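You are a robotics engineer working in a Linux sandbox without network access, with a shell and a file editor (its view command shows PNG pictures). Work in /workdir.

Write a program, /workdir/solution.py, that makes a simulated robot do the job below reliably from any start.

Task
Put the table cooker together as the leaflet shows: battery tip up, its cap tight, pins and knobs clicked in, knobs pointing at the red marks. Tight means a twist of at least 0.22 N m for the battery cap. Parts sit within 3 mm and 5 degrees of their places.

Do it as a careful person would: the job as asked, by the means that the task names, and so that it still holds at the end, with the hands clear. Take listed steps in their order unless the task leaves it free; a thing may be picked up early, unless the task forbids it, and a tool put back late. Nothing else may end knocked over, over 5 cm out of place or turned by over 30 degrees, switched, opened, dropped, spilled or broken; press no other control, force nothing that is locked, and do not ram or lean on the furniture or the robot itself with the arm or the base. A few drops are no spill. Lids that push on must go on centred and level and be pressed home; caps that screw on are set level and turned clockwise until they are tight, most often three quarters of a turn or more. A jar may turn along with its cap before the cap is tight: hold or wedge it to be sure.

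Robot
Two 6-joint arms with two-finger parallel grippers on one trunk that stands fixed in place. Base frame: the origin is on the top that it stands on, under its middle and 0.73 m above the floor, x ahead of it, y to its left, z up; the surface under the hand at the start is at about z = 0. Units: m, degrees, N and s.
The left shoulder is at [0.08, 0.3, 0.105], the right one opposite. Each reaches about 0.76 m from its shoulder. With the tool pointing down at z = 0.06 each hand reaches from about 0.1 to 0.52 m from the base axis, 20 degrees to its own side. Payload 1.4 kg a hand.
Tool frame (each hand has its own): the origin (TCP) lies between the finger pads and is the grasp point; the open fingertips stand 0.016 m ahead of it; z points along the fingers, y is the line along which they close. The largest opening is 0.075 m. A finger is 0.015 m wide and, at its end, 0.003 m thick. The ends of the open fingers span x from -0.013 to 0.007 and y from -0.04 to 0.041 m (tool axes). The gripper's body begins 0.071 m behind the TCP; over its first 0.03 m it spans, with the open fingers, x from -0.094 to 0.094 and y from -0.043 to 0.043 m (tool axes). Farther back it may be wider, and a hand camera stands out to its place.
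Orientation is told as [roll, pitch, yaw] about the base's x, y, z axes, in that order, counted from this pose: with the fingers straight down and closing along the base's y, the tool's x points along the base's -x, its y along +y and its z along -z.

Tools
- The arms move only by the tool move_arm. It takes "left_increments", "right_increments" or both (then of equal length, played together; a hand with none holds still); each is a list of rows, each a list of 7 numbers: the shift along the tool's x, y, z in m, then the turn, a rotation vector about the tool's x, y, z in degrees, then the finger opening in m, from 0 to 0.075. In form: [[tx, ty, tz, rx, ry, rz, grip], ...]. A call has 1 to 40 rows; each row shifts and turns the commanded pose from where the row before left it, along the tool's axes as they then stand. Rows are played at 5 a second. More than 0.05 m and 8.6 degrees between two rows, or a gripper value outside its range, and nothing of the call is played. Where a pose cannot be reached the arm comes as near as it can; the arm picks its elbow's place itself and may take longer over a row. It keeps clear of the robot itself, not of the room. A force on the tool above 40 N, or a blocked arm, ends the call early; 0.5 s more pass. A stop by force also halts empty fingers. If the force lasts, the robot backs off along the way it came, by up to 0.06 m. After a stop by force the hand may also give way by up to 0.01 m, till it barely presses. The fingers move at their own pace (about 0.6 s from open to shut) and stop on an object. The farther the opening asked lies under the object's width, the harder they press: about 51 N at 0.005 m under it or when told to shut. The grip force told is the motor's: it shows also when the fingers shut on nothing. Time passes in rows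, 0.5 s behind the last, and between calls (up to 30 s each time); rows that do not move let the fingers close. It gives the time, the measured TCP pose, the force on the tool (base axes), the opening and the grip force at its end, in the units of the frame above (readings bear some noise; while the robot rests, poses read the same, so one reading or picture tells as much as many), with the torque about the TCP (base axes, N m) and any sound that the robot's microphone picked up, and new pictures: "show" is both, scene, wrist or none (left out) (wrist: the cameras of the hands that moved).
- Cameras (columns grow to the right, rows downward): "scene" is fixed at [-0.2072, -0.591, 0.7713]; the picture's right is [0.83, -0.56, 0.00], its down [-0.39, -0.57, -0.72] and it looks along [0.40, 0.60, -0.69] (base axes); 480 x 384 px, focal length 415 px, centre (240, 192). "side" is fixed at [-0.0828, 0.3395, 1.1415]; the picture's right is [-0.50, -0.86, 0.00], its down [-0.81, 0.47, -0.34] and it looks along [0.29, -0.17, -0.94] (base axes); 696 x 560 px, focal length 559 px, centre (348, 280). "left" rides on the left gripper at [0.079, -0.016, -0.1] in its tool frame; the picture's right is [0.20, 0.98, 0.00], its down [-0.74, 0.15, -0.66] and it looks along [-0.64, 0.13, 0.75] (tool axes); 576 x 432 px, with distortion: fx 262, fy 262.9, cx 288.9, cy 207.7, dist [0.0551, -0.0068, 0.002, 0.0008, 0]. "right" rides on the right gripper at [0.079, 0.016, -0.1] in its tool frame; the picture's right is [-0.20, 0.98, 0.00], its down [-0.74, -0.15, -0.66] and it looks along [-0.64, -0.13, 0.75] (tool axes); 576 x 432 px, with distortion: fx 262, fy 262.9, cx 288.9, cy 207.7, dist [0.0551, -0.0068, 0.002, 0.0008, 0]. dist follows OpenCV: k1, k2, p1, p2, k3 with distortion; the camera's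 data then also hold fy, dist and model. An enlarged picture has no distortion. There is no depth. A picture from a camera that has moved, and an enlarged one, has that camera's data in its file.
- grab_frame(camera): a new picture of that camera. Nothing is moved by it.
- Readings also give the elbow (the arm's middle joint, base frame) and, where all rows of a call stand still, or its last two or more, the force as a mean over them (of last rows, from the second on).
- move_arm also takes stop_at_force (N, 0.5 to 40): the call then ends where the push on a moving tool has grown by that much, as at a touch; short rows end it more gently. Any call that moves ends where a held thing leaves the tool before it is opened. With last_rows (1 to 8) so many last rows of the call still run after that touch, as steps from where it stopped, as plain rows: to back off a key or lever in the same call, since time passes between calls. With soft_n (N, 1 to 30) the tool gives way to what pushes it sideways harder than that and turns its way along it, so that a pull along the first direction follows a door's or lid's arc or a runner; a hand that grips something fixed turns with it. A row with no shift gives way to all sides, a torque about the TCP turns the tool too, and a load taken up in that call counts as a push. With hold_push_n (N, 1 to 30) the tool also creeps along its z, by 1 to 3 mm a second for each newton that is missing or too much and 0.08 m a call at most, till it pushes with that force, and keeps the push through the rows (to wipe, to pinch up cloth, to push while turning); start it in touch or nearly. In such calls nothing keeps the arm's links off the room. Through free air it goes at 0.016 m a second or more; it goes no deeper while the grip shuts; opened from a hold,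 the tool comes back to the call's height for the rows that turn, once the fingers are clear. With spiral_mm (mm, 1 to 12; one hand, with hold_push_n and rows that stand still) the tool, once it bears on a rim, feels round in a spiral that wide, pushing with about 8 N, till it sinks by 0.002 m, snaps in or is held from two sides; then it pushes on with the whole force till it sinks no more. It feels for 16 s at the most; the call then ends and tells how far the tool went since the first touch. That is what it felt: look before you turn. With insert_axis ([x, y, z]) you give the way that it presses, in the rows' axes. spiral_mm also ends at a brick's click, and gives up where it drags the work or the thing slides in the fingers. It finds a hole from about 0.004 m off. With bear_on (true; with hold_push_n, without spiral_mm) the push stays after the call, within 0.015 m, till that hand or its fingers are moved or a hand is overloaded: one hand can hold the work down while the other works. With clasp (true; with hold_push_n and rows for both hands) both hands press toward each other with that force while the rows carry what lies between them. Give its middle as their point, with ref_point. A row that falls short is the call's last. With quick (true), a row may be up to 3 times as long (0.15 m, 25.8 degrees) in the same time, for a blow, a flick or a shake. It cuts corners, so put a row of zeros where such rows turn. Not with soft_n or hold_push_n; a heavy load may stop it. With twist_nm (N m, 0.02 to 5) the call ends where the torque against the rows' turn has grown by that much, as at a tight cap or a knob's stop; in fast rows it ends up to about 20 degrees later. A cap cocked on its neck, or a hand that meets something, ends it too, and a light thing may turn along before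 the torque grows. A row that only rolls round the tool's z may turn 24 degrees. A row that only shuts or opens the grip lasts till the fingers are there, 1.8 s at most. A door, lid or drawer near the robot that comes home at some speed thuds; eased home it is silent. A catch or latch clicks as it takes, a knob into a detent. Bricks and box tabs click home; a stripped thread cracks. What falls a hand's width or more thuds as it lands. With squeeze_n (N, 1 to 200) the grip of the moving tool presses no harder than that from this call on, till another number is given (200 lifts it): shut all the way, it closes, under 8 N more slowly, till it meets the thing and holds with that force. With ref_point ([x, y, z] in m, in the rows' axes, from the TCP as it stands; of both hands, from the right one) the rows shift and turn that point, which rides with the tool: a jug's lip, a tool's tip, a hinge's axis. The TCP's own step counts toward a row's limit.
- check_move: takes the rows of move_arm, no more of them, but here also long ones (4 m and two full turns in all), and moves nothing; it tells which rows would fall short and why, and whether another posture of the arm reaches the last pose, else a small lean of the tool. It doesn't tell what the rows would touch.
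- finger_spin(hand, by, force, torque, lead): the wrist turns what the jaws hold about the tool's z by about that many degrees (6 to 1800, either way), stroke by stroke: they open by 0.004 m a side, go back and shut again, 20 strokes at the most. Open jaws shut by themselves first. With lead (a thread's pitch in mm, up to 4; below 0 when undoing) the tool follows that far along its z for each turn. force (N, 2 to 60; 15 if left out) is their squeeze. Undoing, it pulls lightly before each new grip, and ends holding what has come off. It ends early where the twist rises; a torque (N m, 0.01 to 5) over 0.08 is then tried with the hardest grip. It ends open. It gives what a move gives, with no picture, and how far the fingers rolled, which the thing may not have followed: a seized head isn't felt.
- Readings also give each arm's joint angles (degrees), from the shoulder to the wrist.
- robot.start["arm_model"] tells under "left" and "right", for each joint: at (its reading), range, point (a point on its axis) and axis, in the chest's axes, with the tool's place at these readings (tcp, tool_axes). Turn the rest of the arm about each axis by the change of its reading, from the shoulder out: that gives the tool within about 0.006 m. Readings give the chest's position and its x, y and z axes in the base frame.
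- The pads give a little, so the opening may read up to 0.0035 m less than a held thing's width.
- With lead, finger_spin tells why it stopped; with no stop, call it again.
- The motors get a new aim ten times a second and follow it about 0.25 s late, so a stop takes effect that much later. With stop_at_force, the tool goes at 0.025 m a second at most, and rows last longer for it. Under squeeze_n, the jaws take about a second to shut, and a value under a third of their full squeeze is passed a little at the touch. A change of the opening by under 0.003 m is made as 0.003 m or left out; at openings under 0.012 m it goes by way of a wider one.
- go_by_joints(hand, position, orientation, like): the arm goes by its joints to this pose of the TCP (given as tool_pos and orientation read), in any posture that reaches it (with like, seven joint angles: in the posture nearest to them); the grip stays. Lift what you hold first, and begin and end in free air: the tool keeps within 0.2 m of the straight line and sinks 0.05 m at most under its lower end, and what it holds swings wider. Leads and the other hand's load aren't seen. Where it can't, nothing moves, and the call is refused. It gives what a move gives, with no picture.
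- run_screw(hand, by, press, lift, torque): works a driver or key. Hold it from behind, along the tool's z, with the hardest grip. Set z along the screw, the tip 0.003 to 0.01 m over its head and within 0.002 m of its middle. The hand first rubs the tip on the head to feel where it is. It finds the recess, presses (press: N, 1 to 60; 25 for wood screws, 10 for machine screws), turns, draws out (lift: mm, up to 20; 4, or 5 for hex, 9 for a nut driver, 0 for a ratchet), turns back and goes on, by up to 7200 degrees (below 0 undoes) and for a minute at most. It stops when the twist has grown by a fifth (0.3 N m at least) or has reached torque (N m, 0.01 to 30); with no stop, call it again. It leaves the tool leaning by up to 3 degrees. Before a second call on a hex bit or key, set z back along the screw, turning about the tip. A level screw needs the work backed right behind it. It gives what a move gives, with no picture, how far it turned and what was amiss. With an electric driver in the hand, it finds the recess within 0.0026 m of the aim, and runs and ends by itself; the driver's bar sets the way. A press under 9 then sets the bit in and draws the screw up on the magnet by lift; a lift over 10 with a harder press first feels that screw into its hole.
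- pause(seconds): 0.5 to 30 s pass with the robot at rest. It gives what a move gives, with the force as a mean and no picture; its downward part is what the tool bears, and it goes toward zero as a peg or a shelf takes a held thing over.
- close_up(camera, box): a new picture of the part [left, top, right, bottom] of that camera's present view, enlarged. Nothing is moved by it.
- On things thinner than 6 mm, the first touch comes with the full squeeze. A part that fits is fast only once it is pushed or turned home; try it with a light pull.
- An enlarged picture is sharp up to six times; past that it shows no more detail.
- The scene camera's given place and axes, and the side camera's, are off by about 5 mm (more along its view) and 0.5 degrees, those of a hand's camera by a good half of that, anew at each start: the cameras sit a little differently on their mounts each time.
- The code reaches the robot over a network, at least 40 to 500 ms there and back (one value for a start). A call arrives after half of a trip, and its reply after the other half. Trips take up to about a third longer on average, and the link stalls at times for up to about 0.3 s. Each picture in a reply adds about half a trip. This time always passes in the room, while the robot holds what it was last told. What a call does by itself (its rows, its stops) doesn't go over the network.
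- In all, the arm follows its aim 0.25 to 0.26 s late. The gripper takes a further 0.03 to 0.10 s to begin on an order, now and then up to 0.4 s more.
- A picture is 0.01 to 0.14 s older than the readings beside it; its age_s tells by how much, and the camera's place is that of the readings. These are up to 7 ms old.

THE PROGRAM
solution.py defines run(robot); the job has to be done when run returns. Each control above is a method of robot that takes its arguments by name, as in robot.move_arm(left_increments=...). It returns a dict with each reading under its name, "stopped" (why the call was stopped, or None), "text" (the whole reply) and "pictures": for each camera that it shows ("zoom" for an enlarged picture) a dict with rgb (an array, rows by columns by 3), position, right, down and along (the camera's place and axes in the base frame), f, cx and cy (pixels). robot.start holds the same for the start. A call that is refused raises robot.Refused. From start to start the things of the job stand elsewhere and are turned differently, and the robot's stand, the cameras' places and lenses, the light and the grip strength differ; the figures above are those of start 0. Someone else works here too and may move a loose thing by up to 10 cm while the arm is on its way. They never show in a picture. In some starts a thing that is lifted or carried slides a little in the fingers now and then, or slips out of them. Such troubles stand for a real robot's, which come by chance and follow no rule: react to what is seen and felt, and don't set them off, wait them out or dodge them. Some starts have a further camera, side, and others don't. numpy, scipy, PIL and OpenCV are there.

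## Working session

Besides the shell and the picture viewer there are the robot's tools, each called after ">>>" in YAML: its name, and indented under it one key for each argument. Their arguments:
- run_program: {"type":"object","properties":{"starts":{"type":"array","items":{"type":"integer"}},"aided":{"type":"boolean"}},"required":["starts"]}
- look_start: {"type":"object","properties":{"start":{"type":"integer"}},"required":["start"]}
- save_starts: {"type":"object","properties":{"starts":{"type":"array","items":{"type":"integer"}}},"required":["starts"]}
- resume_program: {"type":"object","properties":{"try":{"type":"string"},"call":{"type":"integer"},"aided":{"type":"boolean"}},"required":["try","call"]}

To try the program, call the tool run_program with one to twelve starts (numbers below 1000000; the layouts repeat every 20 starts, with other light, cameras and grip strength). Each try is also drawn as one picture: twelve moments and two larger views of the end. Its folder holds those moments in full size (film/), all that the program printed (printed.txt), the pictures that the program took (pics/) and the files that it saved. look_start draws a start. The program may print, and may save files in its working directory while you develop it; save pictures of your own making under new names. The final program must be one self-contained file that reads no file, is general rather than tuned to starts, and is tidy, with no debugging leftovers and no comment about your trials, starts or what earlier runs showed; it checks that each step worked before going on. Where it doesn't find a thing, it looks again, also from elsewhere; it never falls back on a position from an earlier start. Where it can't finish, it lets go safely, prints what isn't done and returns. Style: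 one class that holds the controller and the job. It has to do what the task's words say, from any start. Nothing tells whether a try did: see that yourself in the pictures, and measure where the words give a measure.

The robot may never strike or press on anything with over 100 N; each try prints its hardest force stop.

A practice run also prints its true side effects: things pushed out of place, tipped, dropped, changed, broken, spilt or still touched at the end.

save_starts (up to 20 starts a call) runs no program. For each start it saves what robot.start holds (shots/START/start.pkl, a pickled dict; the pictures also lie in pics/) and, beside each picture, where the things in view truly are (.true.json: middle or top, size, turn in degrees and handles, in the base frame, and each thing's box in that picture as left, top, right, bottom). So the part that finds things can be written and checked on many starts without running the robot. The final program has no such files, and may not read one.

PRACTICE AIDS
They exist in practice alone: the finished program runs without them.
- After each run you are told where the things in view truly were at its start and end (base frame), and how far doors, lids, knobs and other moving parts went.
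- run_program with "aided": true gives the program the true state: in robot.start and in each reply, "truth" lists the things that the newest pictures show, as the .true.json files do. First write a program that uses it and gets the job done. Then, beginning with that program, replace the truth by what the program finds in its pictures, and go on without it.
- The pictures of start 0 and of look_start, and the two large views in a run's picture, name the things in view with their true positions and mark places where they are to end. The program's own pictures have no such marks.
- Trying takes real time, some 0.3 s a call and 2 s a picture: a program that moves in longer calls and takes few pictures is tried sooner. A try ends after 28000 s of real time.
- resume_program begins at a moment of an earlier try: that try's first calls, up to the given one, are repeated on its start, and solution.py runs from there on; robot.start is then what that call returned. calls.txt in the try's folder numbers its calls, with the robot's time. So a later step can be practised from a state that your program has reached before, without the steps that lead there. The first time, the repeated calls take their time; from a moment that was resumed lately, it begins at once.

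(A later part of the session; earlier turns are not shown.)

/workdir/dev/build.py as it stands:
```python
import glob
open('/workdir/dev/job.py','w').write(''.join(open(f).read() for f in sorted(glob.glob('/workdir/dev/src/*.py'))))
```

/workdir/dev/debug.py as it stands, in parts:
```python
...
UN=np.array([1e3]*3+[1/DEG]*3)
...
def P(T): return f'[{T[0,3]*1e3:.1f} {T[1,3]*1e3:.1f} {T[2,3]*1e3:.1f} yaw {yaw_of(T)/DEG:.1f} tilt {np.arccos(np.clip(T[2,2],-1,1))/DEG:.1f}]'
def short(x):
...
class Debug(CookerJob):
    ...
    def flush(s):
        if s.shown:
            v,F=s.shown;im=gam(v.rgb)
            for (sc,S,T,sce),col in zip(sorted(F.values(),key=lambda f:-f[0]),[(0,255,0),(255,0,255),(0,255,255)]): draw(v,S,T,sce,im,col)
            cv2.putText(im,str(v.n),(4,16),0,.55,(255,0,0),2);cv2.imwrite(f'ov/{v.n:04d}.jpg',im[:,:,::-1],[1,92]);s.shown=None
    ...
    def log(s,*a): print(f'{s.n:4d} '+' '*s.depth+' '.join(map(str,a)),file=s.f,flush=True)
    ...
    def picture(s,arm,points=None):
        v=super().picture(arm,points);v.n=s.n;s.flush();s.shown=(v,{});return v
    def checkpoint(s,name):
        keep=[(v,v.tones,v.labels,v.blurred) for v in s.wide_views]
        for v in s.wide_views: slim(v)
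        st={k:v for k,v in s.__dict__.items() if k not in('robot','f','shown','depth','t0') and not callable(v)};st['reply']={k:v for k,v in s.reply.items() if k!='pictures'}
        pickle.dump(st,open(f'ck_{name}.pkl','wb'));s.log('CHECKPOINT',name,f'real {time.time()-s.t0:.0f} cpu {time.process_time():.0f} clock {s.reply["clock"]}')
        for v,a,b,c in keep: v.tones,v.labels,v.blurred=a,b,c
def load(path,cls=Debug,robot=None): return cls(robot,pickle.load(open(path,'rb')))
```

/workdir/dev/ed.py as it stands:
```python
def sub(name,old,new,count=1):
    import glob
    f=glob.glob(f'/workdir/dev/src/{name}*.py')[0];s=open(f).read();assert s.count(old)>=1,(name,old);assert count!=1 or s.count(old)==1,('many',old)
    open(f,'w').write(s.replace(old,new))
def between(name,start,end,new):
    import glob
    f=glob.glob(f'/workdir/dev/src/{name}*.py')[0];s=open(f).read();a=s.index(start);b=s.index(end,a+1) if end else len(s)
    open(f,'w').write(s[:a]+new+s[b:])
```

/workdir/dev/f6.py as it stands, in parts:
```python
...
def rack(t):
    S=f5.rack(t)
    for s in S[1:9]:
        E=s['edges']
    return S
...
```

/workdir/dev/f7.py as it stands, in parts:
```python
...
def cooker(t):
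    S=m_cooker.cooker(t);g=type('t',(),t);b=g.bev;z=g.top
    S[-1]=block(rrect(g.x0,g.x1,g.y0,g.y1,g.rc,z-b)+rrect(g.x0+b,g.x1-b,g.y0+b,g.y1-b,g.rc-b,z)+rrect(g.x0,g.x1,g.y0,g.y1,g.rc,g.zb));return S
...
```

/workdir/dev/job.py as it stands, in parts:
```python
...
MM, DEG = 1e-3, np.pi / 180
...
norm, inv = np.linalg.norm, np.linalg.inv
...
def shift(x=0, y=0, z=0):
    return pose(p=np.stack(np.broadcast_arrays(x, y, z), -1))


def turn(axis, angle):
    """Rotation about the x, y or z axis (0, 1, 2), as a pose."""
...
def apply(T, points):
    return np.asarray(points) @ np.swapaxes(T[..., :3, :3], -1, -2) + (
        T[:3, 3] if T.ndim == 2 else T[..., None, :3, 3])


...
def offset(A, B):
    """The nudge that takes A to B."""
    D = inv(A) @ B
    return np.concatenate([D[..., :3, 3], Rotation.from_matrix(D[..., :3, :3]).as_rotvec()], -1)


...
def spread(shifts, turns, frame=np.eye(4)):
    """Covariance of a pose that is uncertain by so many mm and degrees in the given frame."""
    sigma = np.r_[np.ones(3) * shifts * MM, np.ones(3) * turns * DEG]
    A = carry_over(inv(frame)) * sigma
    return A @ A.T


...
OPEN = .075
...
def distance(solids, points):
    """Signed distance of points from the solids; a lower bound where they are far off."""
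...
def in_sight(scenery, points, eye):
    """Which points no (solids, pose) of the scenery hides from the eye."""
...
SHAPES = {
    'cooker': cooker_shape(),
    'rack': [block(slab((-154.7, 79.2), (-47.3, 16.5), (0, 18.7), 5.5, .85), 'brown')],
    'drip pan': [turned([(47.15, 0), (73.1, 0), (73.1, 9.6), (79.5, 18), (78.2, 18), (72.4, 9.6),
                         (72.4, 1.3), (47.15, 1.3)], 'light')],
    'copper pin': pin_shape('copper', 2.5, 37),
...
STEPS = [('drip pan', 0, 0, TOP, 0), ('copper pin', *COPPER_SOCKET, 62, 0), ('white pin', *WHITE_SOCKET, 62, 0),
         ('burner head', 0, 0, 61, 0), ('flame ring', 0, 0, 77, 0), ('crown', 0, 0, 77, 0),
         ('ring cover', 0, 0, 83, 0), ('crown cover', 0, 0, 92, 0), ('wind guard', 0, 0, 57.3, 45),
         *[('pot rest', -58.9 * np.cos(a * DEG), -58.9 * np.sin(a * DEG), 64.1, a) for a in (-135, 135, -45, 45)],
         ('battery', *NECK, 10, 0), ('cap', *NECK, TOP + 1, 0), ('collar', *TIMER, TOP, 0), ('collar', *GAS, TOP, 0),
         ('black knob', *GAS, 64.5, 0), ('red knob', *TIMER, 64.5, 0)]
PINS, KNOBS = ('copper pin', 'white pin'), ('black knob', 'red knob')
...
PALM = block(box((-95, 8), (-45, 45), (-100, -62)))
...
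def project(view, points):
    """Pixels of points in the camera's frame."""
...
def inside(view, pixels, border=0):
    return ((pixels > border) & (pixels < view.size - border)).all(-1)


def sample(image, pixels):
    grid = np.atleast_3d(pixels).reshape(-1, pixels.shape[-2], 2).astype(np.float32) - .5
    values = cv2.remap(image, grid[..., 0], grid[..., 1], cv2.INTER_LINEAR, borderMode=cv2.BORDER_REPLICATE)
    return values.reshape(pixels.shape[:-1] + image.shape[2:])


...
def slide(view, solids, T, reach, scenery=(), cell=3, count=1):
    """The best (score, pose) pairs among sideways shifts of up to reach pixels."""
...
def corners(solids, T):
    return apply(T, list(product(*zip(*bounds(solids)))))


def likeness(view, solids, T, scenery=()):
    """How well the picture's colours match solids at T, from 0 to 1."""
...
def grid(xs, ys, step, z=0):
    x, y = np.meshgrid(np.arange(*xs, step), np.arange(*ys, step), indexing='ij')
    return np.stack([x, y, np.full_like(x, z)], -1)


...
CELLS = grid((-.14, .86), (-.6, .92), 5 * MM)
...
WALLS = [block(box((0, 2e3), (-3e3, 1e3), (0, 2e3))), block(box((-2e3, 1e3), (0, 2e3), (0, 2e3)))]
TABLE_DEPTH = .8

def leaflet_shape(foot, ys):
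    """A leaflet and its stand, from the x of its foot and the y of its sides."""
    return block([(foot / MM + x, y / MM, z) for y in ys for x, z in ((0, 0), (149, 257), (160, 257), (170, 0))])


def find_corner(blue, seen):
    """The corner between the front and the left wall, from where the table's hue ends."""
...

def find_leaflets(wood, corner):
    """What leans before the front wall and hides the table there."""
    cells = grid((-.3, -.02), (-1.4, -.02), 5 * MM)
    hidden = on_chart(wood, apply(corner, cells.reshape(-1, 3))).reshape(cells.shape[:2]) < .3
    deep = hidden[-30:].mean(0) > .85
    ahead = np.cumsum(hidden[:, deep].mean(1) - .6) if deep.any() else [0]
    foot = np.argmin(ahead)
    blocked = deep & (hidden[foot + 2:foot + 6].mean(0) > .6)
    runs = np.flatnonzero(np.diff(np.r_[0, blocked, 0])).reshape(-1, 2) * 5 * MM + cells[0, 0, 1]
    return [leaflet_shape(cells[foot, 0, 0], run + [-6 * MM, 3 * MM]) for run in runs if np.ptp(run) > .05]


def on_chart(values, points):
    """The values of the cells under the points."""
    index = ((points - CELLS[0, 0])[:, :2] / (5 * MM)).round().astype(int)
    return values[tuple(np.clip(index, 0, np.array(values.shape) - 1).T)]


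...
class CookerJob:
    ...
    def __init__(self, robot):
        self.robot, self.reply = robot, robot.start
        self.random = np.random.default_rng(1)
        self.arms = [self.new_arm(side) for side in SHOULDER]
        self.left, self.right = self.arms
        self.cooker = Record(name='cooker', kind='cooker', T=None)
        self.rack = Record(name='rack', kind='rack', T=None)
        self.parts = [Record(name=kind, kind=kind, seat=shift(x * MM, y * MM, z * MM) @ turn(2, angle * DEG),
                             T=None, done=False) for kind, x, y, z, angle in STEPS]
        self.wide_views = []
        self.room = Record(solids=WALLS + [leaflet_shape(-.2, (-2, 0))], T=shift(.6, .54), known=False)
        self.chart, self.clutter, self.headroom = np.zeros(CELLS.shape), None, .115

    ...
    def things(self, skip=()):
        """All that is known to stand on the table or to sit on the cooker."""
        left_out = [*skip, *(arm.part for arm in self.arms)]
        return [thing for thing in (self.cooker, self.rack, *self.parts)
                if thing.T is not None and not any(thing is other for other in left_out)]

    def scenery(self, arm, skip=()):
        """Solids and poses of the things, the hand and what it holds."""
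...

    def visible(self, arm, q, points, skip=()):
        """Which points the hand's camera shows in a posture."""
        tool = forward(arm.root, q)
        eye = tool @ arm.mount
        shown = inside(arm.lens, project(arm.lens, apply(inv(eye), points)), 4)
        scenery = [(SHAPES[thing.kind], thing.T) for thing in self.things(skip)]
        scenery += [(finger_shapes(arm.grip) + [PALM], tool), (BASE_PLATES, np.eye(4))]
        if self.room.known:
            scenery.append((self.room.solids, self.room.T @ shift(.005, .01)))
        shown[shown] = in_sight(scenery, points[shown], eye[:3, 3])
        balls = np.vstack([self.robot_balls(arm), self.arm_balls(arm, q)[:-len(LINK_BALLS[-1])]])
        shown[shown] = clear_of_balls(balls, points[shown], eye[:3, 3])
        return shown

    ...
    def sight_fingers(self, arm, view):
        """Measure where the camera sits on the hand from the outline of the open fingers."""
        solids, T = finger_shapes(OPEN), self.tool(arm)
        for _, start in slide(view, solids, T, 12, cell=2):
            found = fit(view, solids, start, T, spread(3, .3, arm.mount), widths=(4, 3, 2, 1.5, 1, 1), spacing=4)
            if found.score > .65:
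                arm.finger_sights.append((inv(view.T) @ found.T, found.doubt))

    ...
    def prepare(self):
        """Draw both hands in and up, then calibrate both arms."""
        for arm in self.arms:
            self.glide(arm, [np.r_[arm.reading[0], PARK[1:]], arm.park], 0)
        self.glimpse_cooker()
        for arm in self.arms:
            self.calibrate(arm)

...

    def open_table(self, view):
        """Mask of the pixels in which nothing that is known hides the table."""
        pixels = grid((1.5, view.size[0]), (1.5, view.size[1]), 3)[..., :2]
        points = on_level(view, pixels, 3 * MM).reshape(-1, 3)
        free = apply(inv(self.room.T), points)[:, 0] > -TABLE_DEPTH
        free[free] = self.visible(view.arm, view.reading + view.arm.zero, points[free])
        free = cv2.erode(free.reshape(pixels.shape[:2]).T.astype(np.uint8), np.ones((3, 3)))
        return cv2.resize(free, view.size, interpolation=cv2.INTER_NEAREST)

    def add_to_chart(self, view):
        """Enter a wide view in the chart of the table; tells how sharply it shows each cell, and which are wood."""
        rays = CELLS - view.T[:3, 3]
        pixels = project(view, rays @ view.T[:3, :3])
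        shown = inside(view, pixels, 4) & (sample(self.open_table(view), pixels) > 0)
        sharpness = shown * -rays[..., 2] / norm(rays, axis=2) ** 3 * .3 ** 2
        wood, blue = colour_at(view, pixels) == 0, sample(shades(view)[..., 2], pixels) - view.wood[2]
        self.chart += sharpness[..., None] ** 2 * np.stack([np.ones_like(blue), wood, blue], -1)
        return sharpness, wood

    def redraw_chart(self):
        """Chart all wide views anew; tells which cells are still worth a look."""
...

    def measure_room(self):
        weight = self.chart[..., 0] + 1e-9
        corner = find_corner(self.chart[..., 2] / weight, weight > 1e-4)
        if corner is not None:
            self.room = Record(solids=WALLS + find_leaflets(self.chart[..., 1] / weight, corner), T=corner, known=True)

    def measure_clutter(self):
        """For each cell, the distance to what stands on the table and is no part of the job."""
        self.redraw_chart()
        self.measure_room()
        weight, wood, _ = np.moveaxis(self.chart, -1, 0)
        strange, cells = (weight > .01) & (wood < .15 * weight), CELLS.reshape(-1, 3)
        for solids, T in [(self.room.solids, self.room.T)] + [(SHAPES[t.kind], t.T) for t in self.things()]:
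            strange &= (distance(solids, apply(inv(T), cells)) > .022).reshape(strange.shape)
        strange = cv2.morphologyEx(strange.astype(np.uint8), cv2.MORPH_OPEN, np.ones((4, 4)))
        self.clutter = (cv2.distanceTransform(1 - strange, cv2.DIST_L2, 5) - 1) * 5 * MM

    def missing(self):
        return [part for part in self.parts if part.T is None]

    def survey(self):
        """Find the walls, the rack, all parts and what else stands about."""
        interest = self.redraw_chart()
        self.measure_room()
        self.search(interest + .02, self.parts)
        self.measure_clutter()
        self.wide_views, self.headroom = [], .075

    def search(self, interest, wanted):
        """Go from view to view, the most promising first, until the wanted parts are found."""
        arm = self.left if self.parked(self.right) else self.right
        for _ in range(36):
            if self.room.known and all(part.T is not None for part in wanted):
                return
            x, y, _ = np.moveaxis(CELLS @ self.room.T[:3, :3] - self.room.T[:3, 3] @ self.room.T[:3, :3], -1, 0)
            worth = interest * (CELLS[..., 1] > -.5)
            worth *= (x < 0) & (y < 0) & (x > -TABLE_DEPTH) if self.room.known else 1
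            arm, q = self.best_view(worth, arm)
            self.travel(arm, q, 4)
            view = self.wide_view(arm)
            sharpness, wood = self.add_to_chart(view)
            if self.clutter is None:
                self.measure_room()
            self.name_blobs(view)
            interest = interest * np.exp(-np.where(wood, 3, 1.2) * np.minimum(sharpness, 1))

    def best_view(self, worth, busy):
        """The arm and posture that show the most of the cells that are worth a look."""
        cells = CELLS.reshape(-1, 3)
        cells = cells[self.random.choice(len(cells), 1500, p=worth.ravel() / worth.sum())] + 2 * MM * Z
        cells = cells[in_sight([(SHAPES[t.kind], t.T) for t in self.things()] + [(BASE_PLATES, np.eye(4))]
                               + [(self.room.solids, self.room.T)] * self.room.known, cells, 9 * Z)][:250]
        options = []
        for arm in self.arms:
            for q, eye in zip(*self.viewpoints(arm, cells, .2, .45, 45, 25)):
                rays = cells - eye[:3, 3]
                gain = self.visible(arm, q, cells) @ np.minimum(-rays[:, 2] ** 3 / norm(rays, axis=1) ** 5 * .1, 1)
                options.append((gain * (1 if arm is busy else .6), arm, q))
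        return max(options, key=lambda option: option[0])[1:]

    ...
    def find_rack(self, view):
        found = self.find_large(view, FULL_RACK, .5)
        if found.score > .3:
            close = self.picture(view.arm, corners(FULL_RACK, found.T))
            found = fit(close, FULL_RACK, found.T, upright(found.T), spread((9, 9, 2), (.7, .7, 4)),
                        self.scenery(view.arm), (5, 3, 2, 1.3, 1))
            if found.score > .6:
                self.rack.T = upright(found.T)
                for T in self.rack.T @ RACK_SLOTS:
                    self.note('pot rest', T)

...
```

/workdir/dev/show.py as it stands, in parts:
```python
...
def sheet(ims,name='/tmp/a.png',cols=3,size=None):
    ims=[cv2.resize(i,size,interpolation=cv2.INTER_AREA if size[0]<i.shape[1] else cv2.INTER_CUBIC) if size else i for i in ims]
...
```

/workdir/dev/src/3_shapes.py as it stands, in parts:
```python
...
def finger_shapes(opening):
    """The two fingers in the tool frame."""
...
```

View /tmp/a.png

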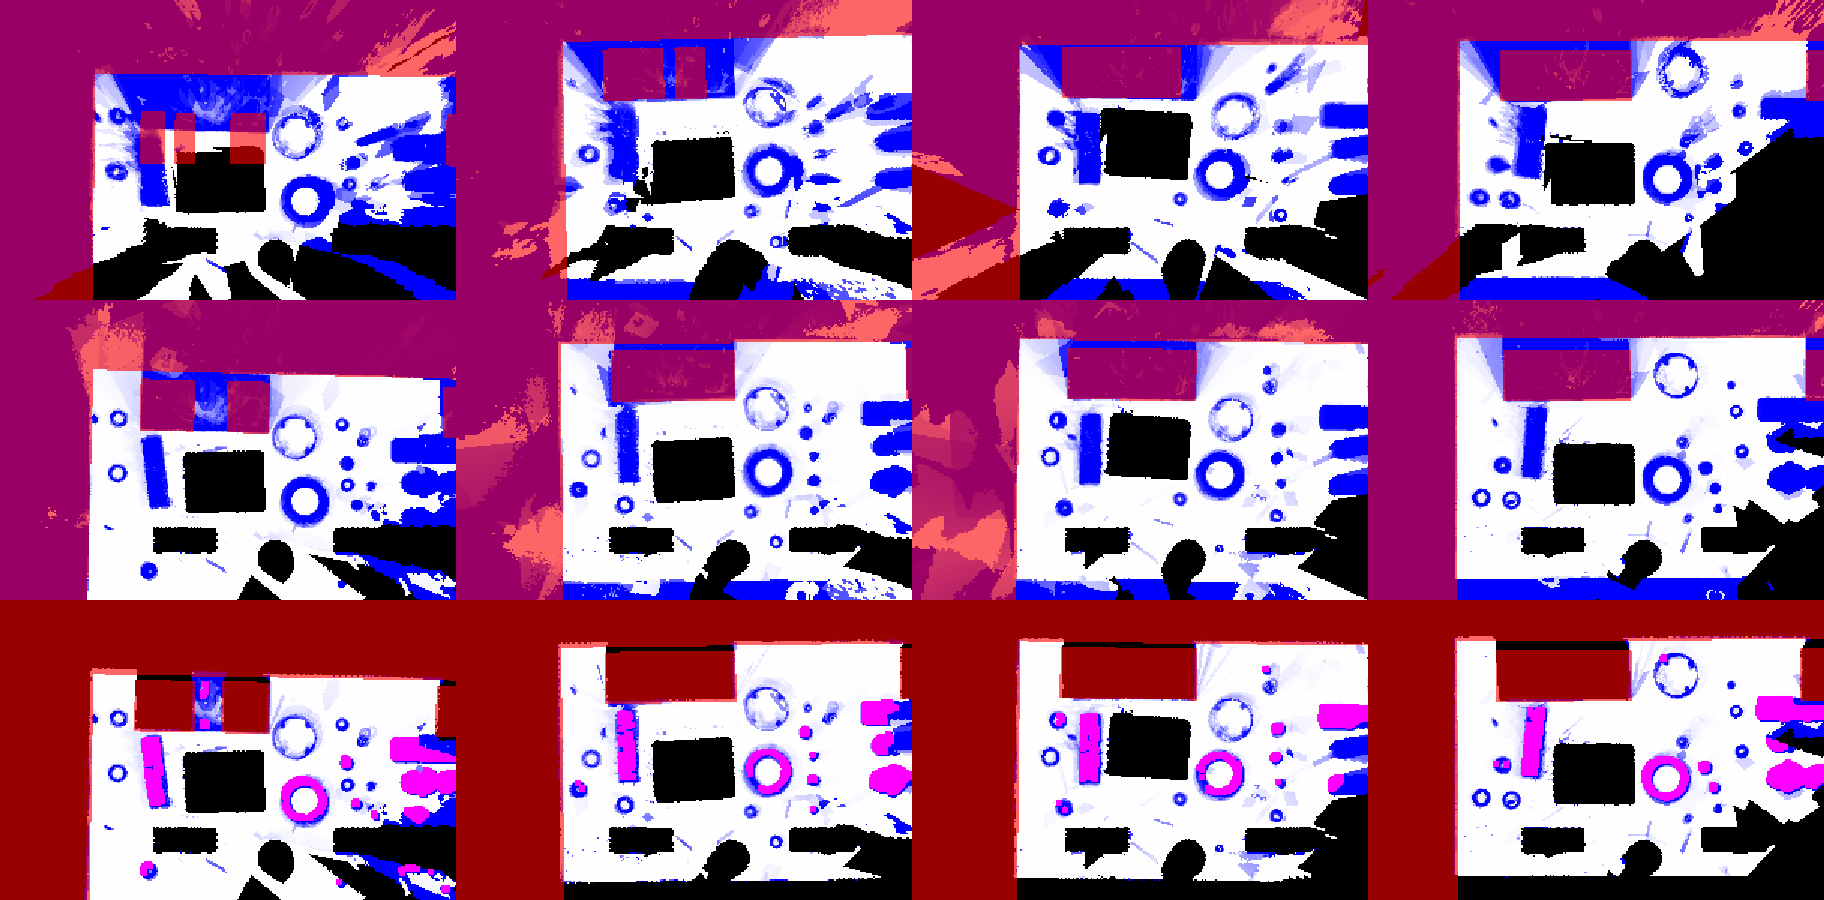

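```bash
cd /workdir/dev; cat > /tmp/e.py <<'EOF'
import sys;sys.path.insert(0,'/workdir/dev')
from ed import *
between('6',"def find_leaflets","def on_chart",'''def find_leaflets(paper, corner):
    """The job's leaflet, and whatever hides the foot of the front wall at the table's far end."""
    cells, width = grid((-.3, -.05), (-1.4, 0), 5 * MM), round(LEAFLET_WIDTH / (5 * MM))
    paper = on_chart(paper, apply(corner, cells.reshape(-1, 3))).reshape(cells.shape[:2]).astype(np.float32)
    kernel = np.zeros((11, width + 12), np.float32)
    kernel[:3, 6:-6], kernel[3:, 6:-6], kernel[3:, :6], kernel[3:, -6:] = -1, 3 / 8, -3 / 8, -3 / 8
    match = cv2.filter2D(paper - .5, -1, kernel, anchor=(6, 3), borderType=cv2.BORDER_CONSTANT)
    row, column = np.unravel_index(match.argmax(), match.shape)
    foot, side = cells[row, column, :2] - 2.5 * MM
    far = cells[0, np.argmax(np.cumsum(paper[row + 2:, :column + 1].mean(0) - .75)), 1]
    return [leaflet_shape(foot, (side, side + LEAFLET_WIDTH)), leaflet_shape(foot, (-2, far))]


''')
sub('6',"TABLE_DEPTH = .8","TABLE_DEPTH, LEAFLET_WIDTH = .8, .42")
sub('6',"""        self.room = Record(solids=WALLS + [leaflet_shape(-.2, (-2, 0))], T=shift(.6, .54), known=False)
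""","""        self.room = Record(T=shift(.6, .54), solids=WALLS + [leaflet_shape(-.21, (-2, 0))], screens=[])
""")
sub('7',"""        if self.room.known:
            scenery.append((self.room.solids, self.room.T @ shift(.005, .01)))
""","""        if screened:
            scenery.append((self.room.screens, self.room.T @ shift(y=.008)))
""")
sub('7',"def visible(self, arm, q, points, skip=()):","def visible(self, arm, q, points, skip=(), screened=True):")
sub('8',"def open_table(self, view):","def open_table(self, view, screened=True):")
sub('8',"view.arm.zero, points[free])","view.arm.zero, points[free], screened=screened)")
sub('8',"free = apply(inv(self.room.T), points)[:, 0] > -TABLE_DEPTH","free = apply(inv(self.room.T), points)[:, 0] > (-TABLE_DEPTH if self.room.screens else -.74)")
sub('8',"sample(self.open_table(view), pixels)","sample(self.open_table(view, False), pixels)")
between('8',"    def measure_room","    def measure_clutter",'''    def measure_room(self):
        """Find walls and leaflets in the chart; they are trusted as far as the table beside them was seen."""
        weight = self.chart[..., 0] + 1e-9
        corner = find_corner(self.chart[..., 2] / weight, weight > 1e-4)
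        if corner is not None:
            self.room.T = corner
            self.room.screens = WALLS + find_leaflets(np.where(weight > 1e-4, 1 - self.chart[..., 1] / weight, .8), corner)

''')
sub('8',"""        weight, wood, _ = np.moveaxis(self.chart, -1, 0)
""","""        self.room.solids = self.room.screens or self.room.solids
        weight, wood, _ = np.moveaxis(self.chart, -1, 0)
""")
sub('8',"""        for solids, T in [(self.room.solids, self.room.T)] + [(SHAPES[t.kind], t.T) for t in self.things()]:
            strange &= (distance(solids, apply(inv(T), cells)) > .022).reshape(strange.shape)
""","""        for solids, T in [(self.room.solids, self.room.T)] + [(SHAPES[t.kind], t.T) for t in self.things()]:
            strange &= (distance(solids, apply(inv(T), cells)) > .022).reshape(strange.shape)
        strange &= CELLS[..., 0] > self.room.T[0, 3] - TABLE_DEPTH
""")
sub('8',"if self.room.known and all(","if self.room.screens and all(")
sub('8',"if self.room.known else 1","if self.room.screens else 1")
sub('8',"[(self.room.solids, self.room.T)] * self.room.known, cells","[(self.room.screens, self.room.T)], cells")
sub('8',"""        if found.score > .3:
            close = self.picture(view.arm, corners(FULL""","""        if found.score > .5:
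            close = self.picture(view.arm, corners(FULL""")
sub('8',"""            if found.score > .6:
                self.rack.T""","""            if found.score > .65:
                self.rack.T""")
EOF
python /tmp/e.py; python build.py
cat >> debug.py <<'EOF'
def chart_image(j,f=2):
    w=j.chart[...,0]+1e-9;im=np.stack([j.chart[...,1]/w*255,j.chart[...,1]/w*255,255*(w>1e-6)],-1);C=CELLS.reshape(-1,3)+.004*Z
    for S,T,c in [(j.room.screens,j.room.T,(255,0,0))]+[(SHAPES[t.kind],t.T,(0,200,0)) for t in j.things()]:
        m=(distance(S,apply(inv(T),C))<.003).reshape(w.shape);im[m]=.4*im[m]+.6*np.array(c)
    if j.clutter is not None: im[j.clutter<0]=(255,0,255)
    return cv2.resize(im[::-1,::-1].astype(np.uint8),None,fx=f,fy=f,interpolation=0)
EOF
cat > /tmp/t.py <<'EOF'
import sys,os,glob,json;sys.path.insert(0,'/workdir/dev');os.chdir('/tmp')
from debug import *
for s in (0,3,5,19):
    j=load(f'/tmp/ck_v{s}.pkl');V=j.wide_views
    for a in j.arms: a.reading=a.park-a.zero
    j.parts=[Record(name=k,kind=k,T=None) for k,*_ in STEPS];j.chart=np.zeros(CELLS.shape)
    for n in (12,99):
        j.room=Record(solids=WALLS + [leaflet_shape(-.2, (-2, 0))], T=shift(.6, .54), screens=[]);j.wide_views=V[:n];t=time.time()
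        j.redraw_chart();j.measure_room();print(s,n,P(j.room.T),[(x.low[:2]*1e3,round(x.high[1]*1e3)) for x in j.room.screens[2:]])
EOF
python /tmp/t.py
cat > ../solution.py <<'EOF'
import sys;sys.path.insert(0,'/workdir/dev')
from debug import *
class D(Debug):
    TRACE=('identify','find_rack','best_view','sight_cooker')
    def solve_calibration(s,seen):
        r=super().solve_calibration(seen);s.log('CAL',P(s.cooker.T),'rms',np.sqrt((r*r).mean()).round(2),'max',abs(r).max().round(1))
def run(robot):
    j=D(robot)
    try:
        j.prepare();j.checkpoint('cal');j.survey()
        for p in j.things(): j.log('FOUND',short(p))
        print([p.name for p in j.missing()]);j.checkpoint('survey')
    except Exception: j.log(traceback.format_exc());print(traceback.format_exc()[-600:])
    j.flush();cv2.imwrite('chart.png',chart_image(j)[:,:,::-1])
EOF
```

```text
0 12 [615.3 603.7 0.0 yaw -0.5 tilt 0.0] [(array([-192.5, -582.5]), -163), (array([ -192.5, -2000. ]), -1185)]
0 99 [628.2 608.8 0.0 yaw -1.5 tilt 0.0] [(array([-197.5, -587.5]), -168), (array([ -197.5, -2000. ]), -1170)]
3 12 [719.8 565.8 0.0 yaw 1.2 tilt 0.0] [(array([-207.5, -572.5]), -153), (array([ -207.5, -2000. ]), -1400)]
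3 99 [712.1 570.2 0.0 yaw 0.5 tilt 0.0] [(array([-197.5, -582.5]), -163), (array([ -197.5, -2000. ]), -1155)]
5 12 [712.0 559.0 0.0 yaw 0.0 tilt 0.0] [(array([ -282.5, -1402.5]), -982), (array([ -282.5, -2000. ]), -1400)]
5 99 [729.4 561.5 0.0 yaw -0.8 tilt 0.0] [(array([-197.5, -592.5]), -173), (array([ -197.5, -2000. ]), -1400)]
19 12 [727.0 615.0 0.0 yaw 0.0 tilt 0.0] [(array([-207.5, -562.5]), -143), (array([ -207.5, -2000. ]), -1165)]
19 99 [735.0 625.0 0.0 yaw 0.0 tilt 0.0] [(array([-212.5, -582.5]), -163), (array([ -212.5, -2000. ]), -1170)]
```

>>> run_program:
  starts: [0,5,19,7]

```text
start 0: the program ran to its end; ended at 590 s after 317 calls; force stops 0; side effects: none; picture: runs/012_start0/film.png
truly, at the start (base frame, m): table cooker middle [0.268, 0.17, 0.044], turned -87.0 degrees; drip pan middle [0.201, -0.1, 0.009], turned -94.0 degrees; burner head middle [-0.035, 0.418, 0.01], turned 75.0 degrees; inner flame crown middle [0.168, -0.331, 0.011], turned -174.0 degrees; brass flame ring middle [0.281, 0.522, 0.006], turned 103.0 degrees; flame ring cover middle [0.459, 0.523, 0.006], turned 173.0 degrees; crown cover middle [-0.067, -0.226, 0.007], turned 153.0 degrees; wind guard middle [0.411, -0.06, 0.011], turned -89.0 degrees; pot rest middle [0.378, 0.418, 0.032], turned -82.0 degrees; pot rest middle [0.341, 0.413, 0.032], turned -82.0 degrees; pot rest middle [0.303, 0.407, 0.032], turned -82.0 degrees; pot rest middle [0.265, 0.402, 0.032], turned -82.0 degrees; battery middle [0.405, -0.284, 0.031], turned -100.0 degrees; knob collar middle [0.261, -0.238, 0.004], turned -21.0 degrees; knob collar middle [0.461, -0.214, 0.004], turned -124.0 degrees; spark plug middle [0.102, 0.552, 0.006], turned -106.0 degrees
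truly, at the end (base frame, m): table cooker middle [0.268, 0.17, 0.044], turned -87.0 degrees; drip pan middle [0.201, -0.1, 0.009], turned -94.0 degrees; burner head middle [-0.035, 0.418, 0.01], turned 75.0 degrees; inner flame crown middle [0.168, -0.331, 0.011], turned -174.0 degrees; brass flame ring middle [0.281, 0.522, 0.006], turned 103.0 degrees; flame ring cover middle [0.459, 0.523, 0.006], turned 173.0 degrees; crown cover middle [-0.067, -0.226, 0.007], turned 153.0 degrees; wind guard middle [0.411, -0.06, 0.011], turned -89.0 degrees; pot rest middle [0.378, 0.418, 0.032], turned -82.0 degrees; pot rest middle [0.341, 0.413, 0.032], turned -82.0 degrees; pot rest middle [0.303, 0.407, 0.032], turned -82.0 degrees; pot rest middle [0.265, 0.402, 0.032], turned -82.0 degrees; battery middle [0.405, -0.284, 0.031], turned -100.0 degrees; knob collar middle [0.261, -0.238, 0.004], turned -21.0 degrees; knob collar middle [0.461, -0.214, 0.004], turned -124.0 degrees; spark plug middle [0.102, 0.552, 0.006], turned -106.0 degrees
[]

start 5: the program ran to its end; ended at 575 s after 237 calls; force stops 0; side effects: none; picture: runs/012_start5/film.png
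truly, at the start (base frame, m): table cooker middle [0.376, 0.13, 0.044], turned -93.0 degrees; drip pan middle [0.281, -0.106, 0.009], turned -89.0 degrees; burner head middle [0.165, 0.408, 0.01], turned 95.0 degrees; inner flame crown middle [0.039, -0.112, 0.011], turned 16.0 degrees; brass flame ring middle [0.33, 0.454, 0.006], turned 125.0 degrees; flame ring cover middle [0.453, 0.432, 0.006], turned -112.0 degrees; crown cover middle [0.627, -0.256, 0.007], turned -34.0 degrees; wind guard middle [0.464, -0.141, 0.011], turned 4.0 degrees; pot rest middle [0.453, 0.329, 0.032], turned -90.0 degrees; pot rest middle [0.415, 0.329, 0.032], turned -90.0 degrees; pot rest middle [0.377, 0.329, 0.032], turned -90.0 degrees; pot rest middle [0.339, 0.329, 0.032], turned -90.0 degrees; battery middle [0.568, -0.265, 0.031], turned -9.0 degrees; knob collar middle [0.151, -0.294, 0.004], turned -68.0 degrees; knob collar middle [0.197, 0.027, 0.004], turned 0.0 degrees; spark plug middle [0.452, 0.426, 0.008], turned -59.0 degrees
truly, at the end (base frame, m): table cooker middle [0.376, 0.13, 0.044], turned -93.0 degrees; drip pan middle [0.281, -0.106, 0.009], turned -89.0 degrees; burner head middle [0.165, 0.408, 0.01], turned 95.0 degrees; inner flame crown middle [0.039, -0.112, 0.011], turned 16.0 degrees; brass flame ring middle [0.33, 0.454, 0.006], turned 125.0 degrees; flame ring cover middle [0.453, 0.432, 0.006], turned -112.0 degrees; crown cover middle [0.627, -0.256, 0.007], turned -34.0 degrees; wind guard middle [0.464, -0.141, 0.011], turned 4.0 degrees; pot rest middle [0.453, 0.329, 0.032], turned -90.0 degrees; pot rest middle [0.415, 0.329, 0.032], turned -90.0 degrees; pot rest middle [0.377, 0.329, 0.032], turned -90.0 degrees; pot rest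 middle [0.339, 0.329, 0.032], turned -90.0 degrees; battery middle [0.568, -0.265, 0.031], turned -9.0 degrees; knob collar middle [0.151, -0.294, 0.004], turned -68.0 degrees; knob collar middle [0.197, 0.027, 0.004], turned 0.0 degrees; spark plug middle [0.452, 0.426, 0.008], turned -59.0 degrees
['pot rest', 'pot rest', 'pot rest', 'pot rest']

start 19: the program ran to its end; ended at 271 s after 168 calls; force stops 0; side effects: none; picture: runs/012_start19/film.png
truly, at the start (base frame, m): table cooker middle [0.28, 0.162, 0.044], turned -90.0 degrees; drip pan middle [0.253, -0.081, 0.009], turned -92.0 degrees; burner head middle [0.296, 0.464, 0.01], turned 45.0 degrees; inner flame crown middle [0.124, -0.149, 0.011], turned -46.0 degrees; brass flame ring middle [0.186, 0.435, 0.006], turned 131.0 degrees; flame ring cover middle [0.192, 0.533, 0.006], turned -75.0 degrees; crown cover middle [0.561, -0.294, 0.007], turned -30.0 degrees; wind guard middle [0.592, -0.116, 0.011], turned 82.0 degrees; pot rest middle [0.468, 0.356, 0.032], turned -95.0 degrees; pot rest middle [0.43, 0.36, 0.032], turned -95.0 degrees; pot rest middle [0.392, 0.363, 0.032], turned -95.0 degrees; pot rest middle [0.354, 0.367, 0.032], turned -95.0 degrees; battery middle [0.374, -0.138, 0.031], turned 21.0 degrees; knob collar middle [0.477, -0.309, 0.004], turned 133.0 degrees; knob collar middle [0.345, -0.328, 0.004], turned 150.0 degrees; spark plug middle [0.438, 0.489, 0.006], turned 26.0 degrees
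truly, at the end (base frame, m): table cooker middle [0.28, 0.162, 0.044], turned -90.0 degrees; drip pan middle [0.253, -0.081, 0.009], turned -92.0 degrees; burner head middle [0.296, 0.464, 0.01], turned 45.0 degrees; inner flame crown middle [0.124, -0.149, 0.011], turned -46.0 degrees; brass flame ring middle [0.186, 0.435, 0.006], turned 131.0 degrees; flame ring cover middle [0.192, 0.533, 0.006], turned -75.0 degrees; crown cover middle [0.561, -0.294, 0.007], turned -30.0 degrees; wind guard middle [0.592, -0.116, 0.011], turned 82.0 degrees; pot rest middle [0.468, 0.356, 0.032], turned -95.0 degrees; pot rest middle [0.43, 0.36, 0.032], turned -95.0 degrees; pot rest middle [0.392, 0.363, 0.032], turned -95.0 degrees; pot rest middle [0.354, 0.367, 0.032], turned -95.0 degrees; battery middle [0.374, -0.138, 0.031], turned 21.0 degrees; knob collar middle [0.477, -0.309, 0.004], turned 133.0 degrees; knob collar middle [0.345, -0.328, 0.004], turned 150.0 degrees; spark plug middle [0.438, 0.489, 0.006], turned 26.0 degrees
[]

start 7: the program ran to its end; ended at 248 s after 117 calls; force stops 0; side effects: none; picture: runs/012_start7/film.png
truly, at the start (base frame, m): table cooker middle [0.319, 0.16, 0.044], turned -91.0 degrees; drip pan middle [0.267, -0.079, 0.009], turned -89.0 degrees; burner head middle [0.314, 0.46, 0.01], turned 78.0 degrees; inner flame crown middle [0.129, -0.096, 0.011], turned 148.0 degrees; brass flame ring middle [0.404, 0.442, 0.006], turned -174.0 degrees; flame ring cover middle [0.182, 0.55, 0.006], turned -97.0 degrees; crown cover middle [0.426, -0.192, 0.007], turned 8.0 degrees; wind guard middle [0.542, -0.095, 0.011], turned -79.0 degrees; pot rest middle [0.432, 0.354, 0.032], turned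 -93.0 degrees; pot rest middle [0.394, 0.356, 0.032], turned -93.0 degrees; pot rest middle [0.356, 0.357, 0.032], turned -93.0 degrees; pot rest middle [0.318, 0.359, 0.032], turned -93.0 degrees; battery middle [0.426, -0.303, 0.031], turned -58.0 degrees; knob collar middle [0.203, -0.234, 0.004], turned -4.0 degrees; knob collar middle [0.274, -0.346, 0.004], turned -14.0 degrees; spark plug middle [0.425, 0.52, 0.006], turned 103.0 degrees
truly, at the end (base frame, m): table cooker middle [0.319, 0.16, 0.044], turned -91.0 degrees; drip pan middle [0.267, -0.079, 0.009], turned -89.0 degrees; burner head middle [0.314, 0.46, 0.01], turned 78.0 degrees; inner flame crown middle [0.129, -0.096, 0.011], turned 148.0 degrees; brass flame ring middle [0.404, 0.442, 0.006], turned -174.0 degrees; flame ring cover middle [0.182, 0.55, 0.006], turned -97.0 degrees; crown cover middle [0.426, -0.192, 0.007], turned 8.0 degrees; wind guard middle [0.542, -0.095, 0.011], turned -79.0 degrees; pot rest middle [0.432, 0.354, 0.032], turned -93.0 degrees; pot rest middle [0.394, 0.356, 0.032], turned -93.0 degrees; pot rest middle [0.356, 0.357, 0.032], turned -93.0 degrees; pot rest middle [0.318, 0.359, 0.032], turned -93.0 degrees; battery middle [0.426, -0.303, 0.031], turned -58.0 degrees; knob collar middle [0.203, -0.234, 0.004], turned -4.0 degrees; knob collar middle [0.274, -0.346, 0.004], turned -14.0 degrees; flame sensor middle [0.328, 0.518, 0.006], turned -7.0 degrees
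[]
```

```bash
cd /workdir/runs; for s in 0 5 19 7; do echo == $s; grep -E "FOUND|CHECK" 012_start$s/log.txt | cut -c6- | sed 's/FOUND //; s/ tilt 0.0//; s/ 0.0 yaw 0.0//' | tr '\n' ' '; echo; grep CAL 012_start$s/log.txt | tail -1; grep -c "> best_view" 012_start$s/log.txt; grep "< identify" 012_start$s/log.txt | grep -c None; done; grep -A5 "> find_rack" 012_start5/log.txt | grep "fit other" | awk '{print $4,$5}' | sort -k2 -r | head -8 | tr '\n' ' '; python - <<'EOF'
import sys,cv2;sys.path.insert(0,'/workdir/dev')
from show import sheet
sheet([cv2.imread(f'/workdir/runs/012_start{s}/chart.png')[:,:,::-1] for s in (0,5,19,7)],'/tmp/a.png',4,(456,300))
EOF
```

```text
== 0
CHECKPOINT cal real 105 cpu 15 clock 121.4 cooker[248.4 210.5 0.0 yaw 1.7] rack[321.9 423.3 0.0 yaw 6.4] drip pan[185.5 -96.1 0.0 yaw -0.1] copper pin[478.6 597.6 5.5 yaw -86.0 tilt 90.0] white pin[91.5 538.8 5.5 yaw -17.2 tilt 90.0] burner head[-43.7 425.7 0.0 yaw -0.1] flame ring[282.7 522.0 0.0 yaw -0.2] crown[146.0 -328.4 0.0 yaw -0.2] ring cover[459.2 520.0 0.0 yaw -0.1] crown cover[-85.5 -218.1 0.0 yaw -0.0] wind guard[395.6 -65.6 0.0 yaw 44.8] pot rest[265.2 416.9 4.0 yaw -83.6] pot rest[303.0 421.1 4.0 yaw -83.6] pot rest[340.8 425.4 4.0 yaw -83.6] pot rest[378.5 429.6 4.0 yaw -83.6] battery[383.5 -288.4 0.0 yaw 0.1] cap[308.6 -239.7] collar[240.4 -237.5 0.0 yaw -0.1] collar[442.1 -220.0] black knob[239.0 -317.0 0.0 yaw -61.0] red knob[180.6 -274.5 0.0 yaw -103.0] CHECKPOINT survey real 710 cpu 214 clock 588.1 
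  43 CAL [248.4 210.5 0.0 yaw 1.7 tilt 0.0] rms 1.11 max 5.0
23
191
== 5
CHECKPOINT cal real 107 cpu 16 clock 128.4 cooker[366.4 167.9 0.0 yaw -3.7] drip pan[273.3 -110.0 0.0 yaw 0.1] copper pin[406.6 399.9 5.5 yaw 153.8 tilt 90.0] white pin[468.8 422.9 1.7 yaw -177.0 tilt 77.8] burner head[166.0 411.8 0.0 yaw 0.1] flame ring[331.7 452.2 0.0 yaw 0.2] crown[27.2 -106.8 0.0 yaw -0.2] ring cover[455.3 431.2 0.0 yaw 0.2] crown cover[615.6 -271.2 0.0 yaw -0.2] wind guard[454.8 -149.3 0.0 yaw 47.7] battery[557.2 -277.7 0.0 yaw -0.1] cap[421.0 -306.8 0.0 yaw -0.1] collar[137.8 -295.0 0.0 yaw -0.2] collar[190.9 30.2 0.0 yaw 0.2] black knob[256.3 -294.4 0.0 yaw 136.1] red knob[331.5 -303.3 0.0 yaw 15.8] CHECKPOINT survey real 590 cpu 161 clock 574.7 
  45 CAL [366.4 167.9 0.0 yaw -3.7 tilt 0.0] rms 1.12 max 6.7
36
91
== 19
CHECKPOINT cal real 111 cpu 16 clock 129.2 cooker[273.5 207.0 0.0 yaw 0.4] rack[412.1 380.5 0.0 yaw -4.4] drip pan[258.8 -76.3] copper pin[191.6 424.1 5.5 yaw 24.1 tilt 90.0] white pin[453.9 508.4 5.5 yaw 116.0 tilt 90.0] burner head[295.1 470.0 0.0 yaw 0.1] flame ring[186.3 437.3 0.0 yaw 0.3] crown[130.0 -146.9 0.0 yaw -0.1] ring cover[195.7 536.9 0.0 yaw 0.1] crown cover[569.4 -294.1 0.0 yaw -0.2] wind guard[600.3 -115.6 0.0 yaw 36.6] pot rest[355.3 384.9 4.0 yaw -94.4] pot rest[393.2 382.0 4.0 yaw -94.4] pot rest[431.0 379.1 4.0 yaw -94.4] pot rest[468.9 376.2 4.0 yaw -94.4] battery[381.3 -139.6 0.0 yaw -0.8] cap[296.7 -206.9] collar[352.6 -324.4 0.0 yaw 0.1] collar[483.5 -304.1 0.0 yaw 0.2] black knob[171.6 -253.3 0.0 yaw -69.6] red knob[231.7 -237.4 0.0 yaw 12.9] CHECKPOINT survey real 351 cpu 97 clock 268.6 
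  47 CAL [273.5 207.0 0.0 yaw 0.4 tilt 0.0] rms 0.96 max 4.1
6
89
== 7
CHECKPOINT cal real 103 cpu 16 clock 115.5 cooker[315.0 200.1 0.0 yaw -2.1] rack[379.3 367.2 0.0 yaw -3.1] drip pan[267.0 -84.9 0.0 yaw -0.2] copper pin[357.6 520.4 5.5 yaw 82.0 tilt 90.0] white pin[433.1 539.5 5.5 yaw -167.4 tilt 90.0] burner head[324.4 463.5 0.0 yaw -0.1] flame ring[413.5 443.2 0.0 yaw -0.2] crown[127.3 -97.4 0.0 yaw 0.1] ring cover[184.7 551.7 0.0 yaw 0.1] crown cover[424.9 -201.9 0.0 yaw -0.1] wind guard[543.4 -105.9 0.0 yaw 55.1] pot rest[322.4 370.3 4.0 yaw -93.1] pot rest[360.3 368.2 4.0 yaw -93.1] pot rest[398.2 366.1 4.0 yaw -93.1] pot rest[436.2 364.1 4.0 yaw -93.1] battery[428.1 -313.6 0.0 yaw -0.1] cap[345.8 -220.5 0.0 yaw -0.0] collar[201.0 -240.5] collar[274.3 -354.4 0.0 yaw -0.1] black knob[281.8 -249.4 0.0 yaw 114.6] red knob[398.2 -139.4 0.0 yaw 3.9] CHECKPOINT survey real 276 cpu 69 clock 247.1 
  44 CAL [315.0 200.1 0.0 yaw -2.1 tilt 0.0] rms 0.85 max 3.4
10
32
v200 0.70 v200 0.57 v201 0.54 v230 0.52 v200 0.52 v177 0.52 v200 0.51 v215 0.48 
```

View /tmp/a.png

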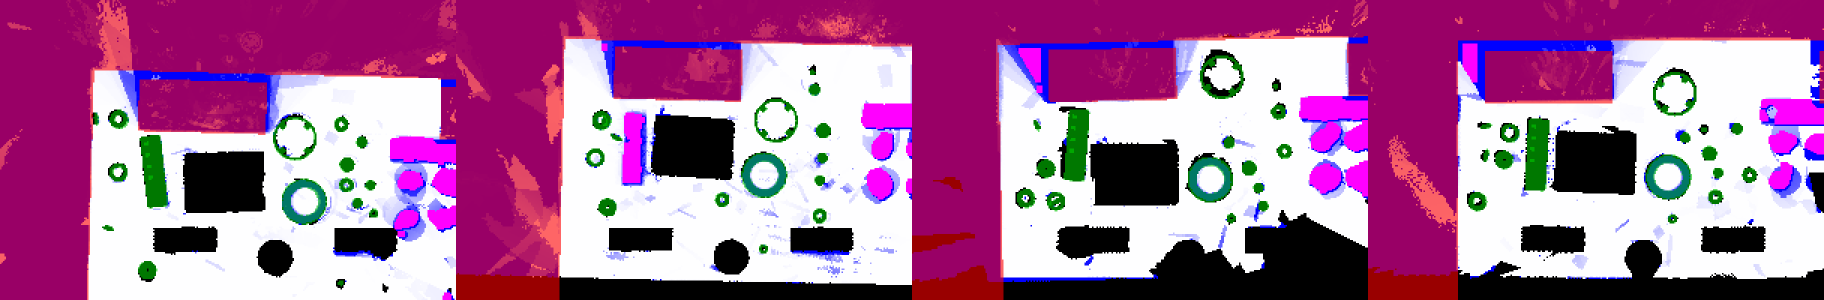

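```bash
cd /workdir/dev
cat > truth.py <<'EOF'
import json,glob
NAMES={'table cooker':'cooker','drip pan':'drip pan','burner head':'burner head','inner flame crown':'crown','brass flame ring':'flame ring','flame ring cover':'ring cover','crown cover':'crown cover','wind guard':'wind guard','battery':'battery','knob collar':'collar','pot rest':'pot rest','spark plug':'white pin','flame sensor':'copper pin'}
def truth(s):
    out={}
    for f in glob.glob(f'/workdir/shots/{s%20}/pics/*.true.json'):
        for t in json.load(open(f))['things']: out[(NAMES.get(t['name'],t['name']),*t['centre'])]=t['yaw']
    return out
EOF
cat > /tmp/t.py <<'EOF'
import sys,os,glob,json;sys.path.insert(0,'/workdir/dev');os.chdir('/tmp')
from debug import *
from truth import truth
print(set(k[0] for s in range(20) for k in truth(s)))
A=[]
for s in (0,3,5,19):
    j=load(f'/tmp/ck_v{s}.pkl');j.FITS=False;tr=truth(s)
    for a in j.arms:
        O=[]
        for v in j.wide_views:
            if v.arm is not a: continue
            hand=[(finger_shapes(OPEN)+[PALM],v.T@inv(a.mount))];sc=hand+[(SHAPES['cooker'],j.cooker.T)]
            for (k,x,y,z),yaw in tr.items():
                if k in('pot rest',*PINS) or k not in SHAPES: continue
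                W=shift(x,y)@turn(2,(yaw+(90 if k=='cooker' else 45))*DEG)@(shift(-.011,.042) if k=='cooker' else np.eye(4));S=SHAPES[k];sce=hand if k=='cooker' else sc
                px=project(v,apply(inv(v.T),corners(S,W)));d=norm(W[:3,3]-v.T[:3,3])
                if inside(v,px).mean()<(.5 if k=='cooker' else 1) or d>.55 or v.T[2,3]/d<.45: continue
                if k!='cooker' and in_sight(sce,corners(S,W)+.001*Z,v.T[:3,3]).mean()<1: continue
                for _,T in slide(v,S,W,int(.025*262/d),sce,cell=2):
                    f=job.fit0(v,S,T,T,spread(15,3),sce,(4,3,2,1.3,1,1),3)
                    if f.score>.65 and likeness(v,S,f.T,sce)>.5: O.append((v.reading,inv(v.T)@f.T,f.doubt,W,k,v.n))
        A.append(Record(side=a.side,s=s,O=O,M=a.told_mount,m=offset(a.told_mount,a.mount),zero=a.zero));print(s,a.side,len(O),len(set(o[5] for o in O)),a.zero/DEG,A[-1].m*UN)
pickle.dump(A,open('/tmp/B.pkl','wb'))
EOF
python /tmp/t.py; cat cal3.py | grep -n tau
```

```text
{'burner head', 'white pin', 'drip pan', 'pot rest', 'battery', 'cooker', 'crown cover', 'wind guard', 'collar', 'flame ring', 'crown', 'ring cover'}
0 left 11 9 [-1.79  0.32 -0.35  2.   -2.81  1.9 ] [-1.58 -2.31  1.    0.26 -0.01 -0.13]
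0 right 17 10 [-1.96 -0.04  1.14  5.05 -0.46  2.71] [ 1.38 -1.77  3.88 -0.09 -0.39  0.03]
3 left 17 10 [ 1.5   0.39 -1.89  2.54  2.41 -0.88] [ 0.58 -0.07  5.18  0.14  0.01  0.35]
3 right 20 10 [-0.77  0.45 -0.81  1.19 -1.79 -1.6 ] [-0.76 -1.33  4.41  0.18 -0.42  0.16]
5 left 17 10 [-0.73 -0.27  0.24  0.07 -0.21  0.81] [-5.75 -1.46 -3.57 -0.06 -0.14 -0.32]
5 right 18 9 [-1.44  0.33 -0.44  3.73 -0.02  1.85] [ 1.54 -3.12 -3.18  0.19 -0.18  0.09]
19 left 13 9 [-0.09  0.55 -0.7  -0.35 -1.59  1.8 ] [ 0.66 -3.51 -0.79  0.26 -0.15 -0.02]
19 right 22 11 [ 0.34  0.4   0.26 -1.54  0.64  1.52] [-1.31 -0.81  4.37 -0.06 -0.02 -0.17]
22:for a in A: a.tau=torque(a.side,a.q)
```

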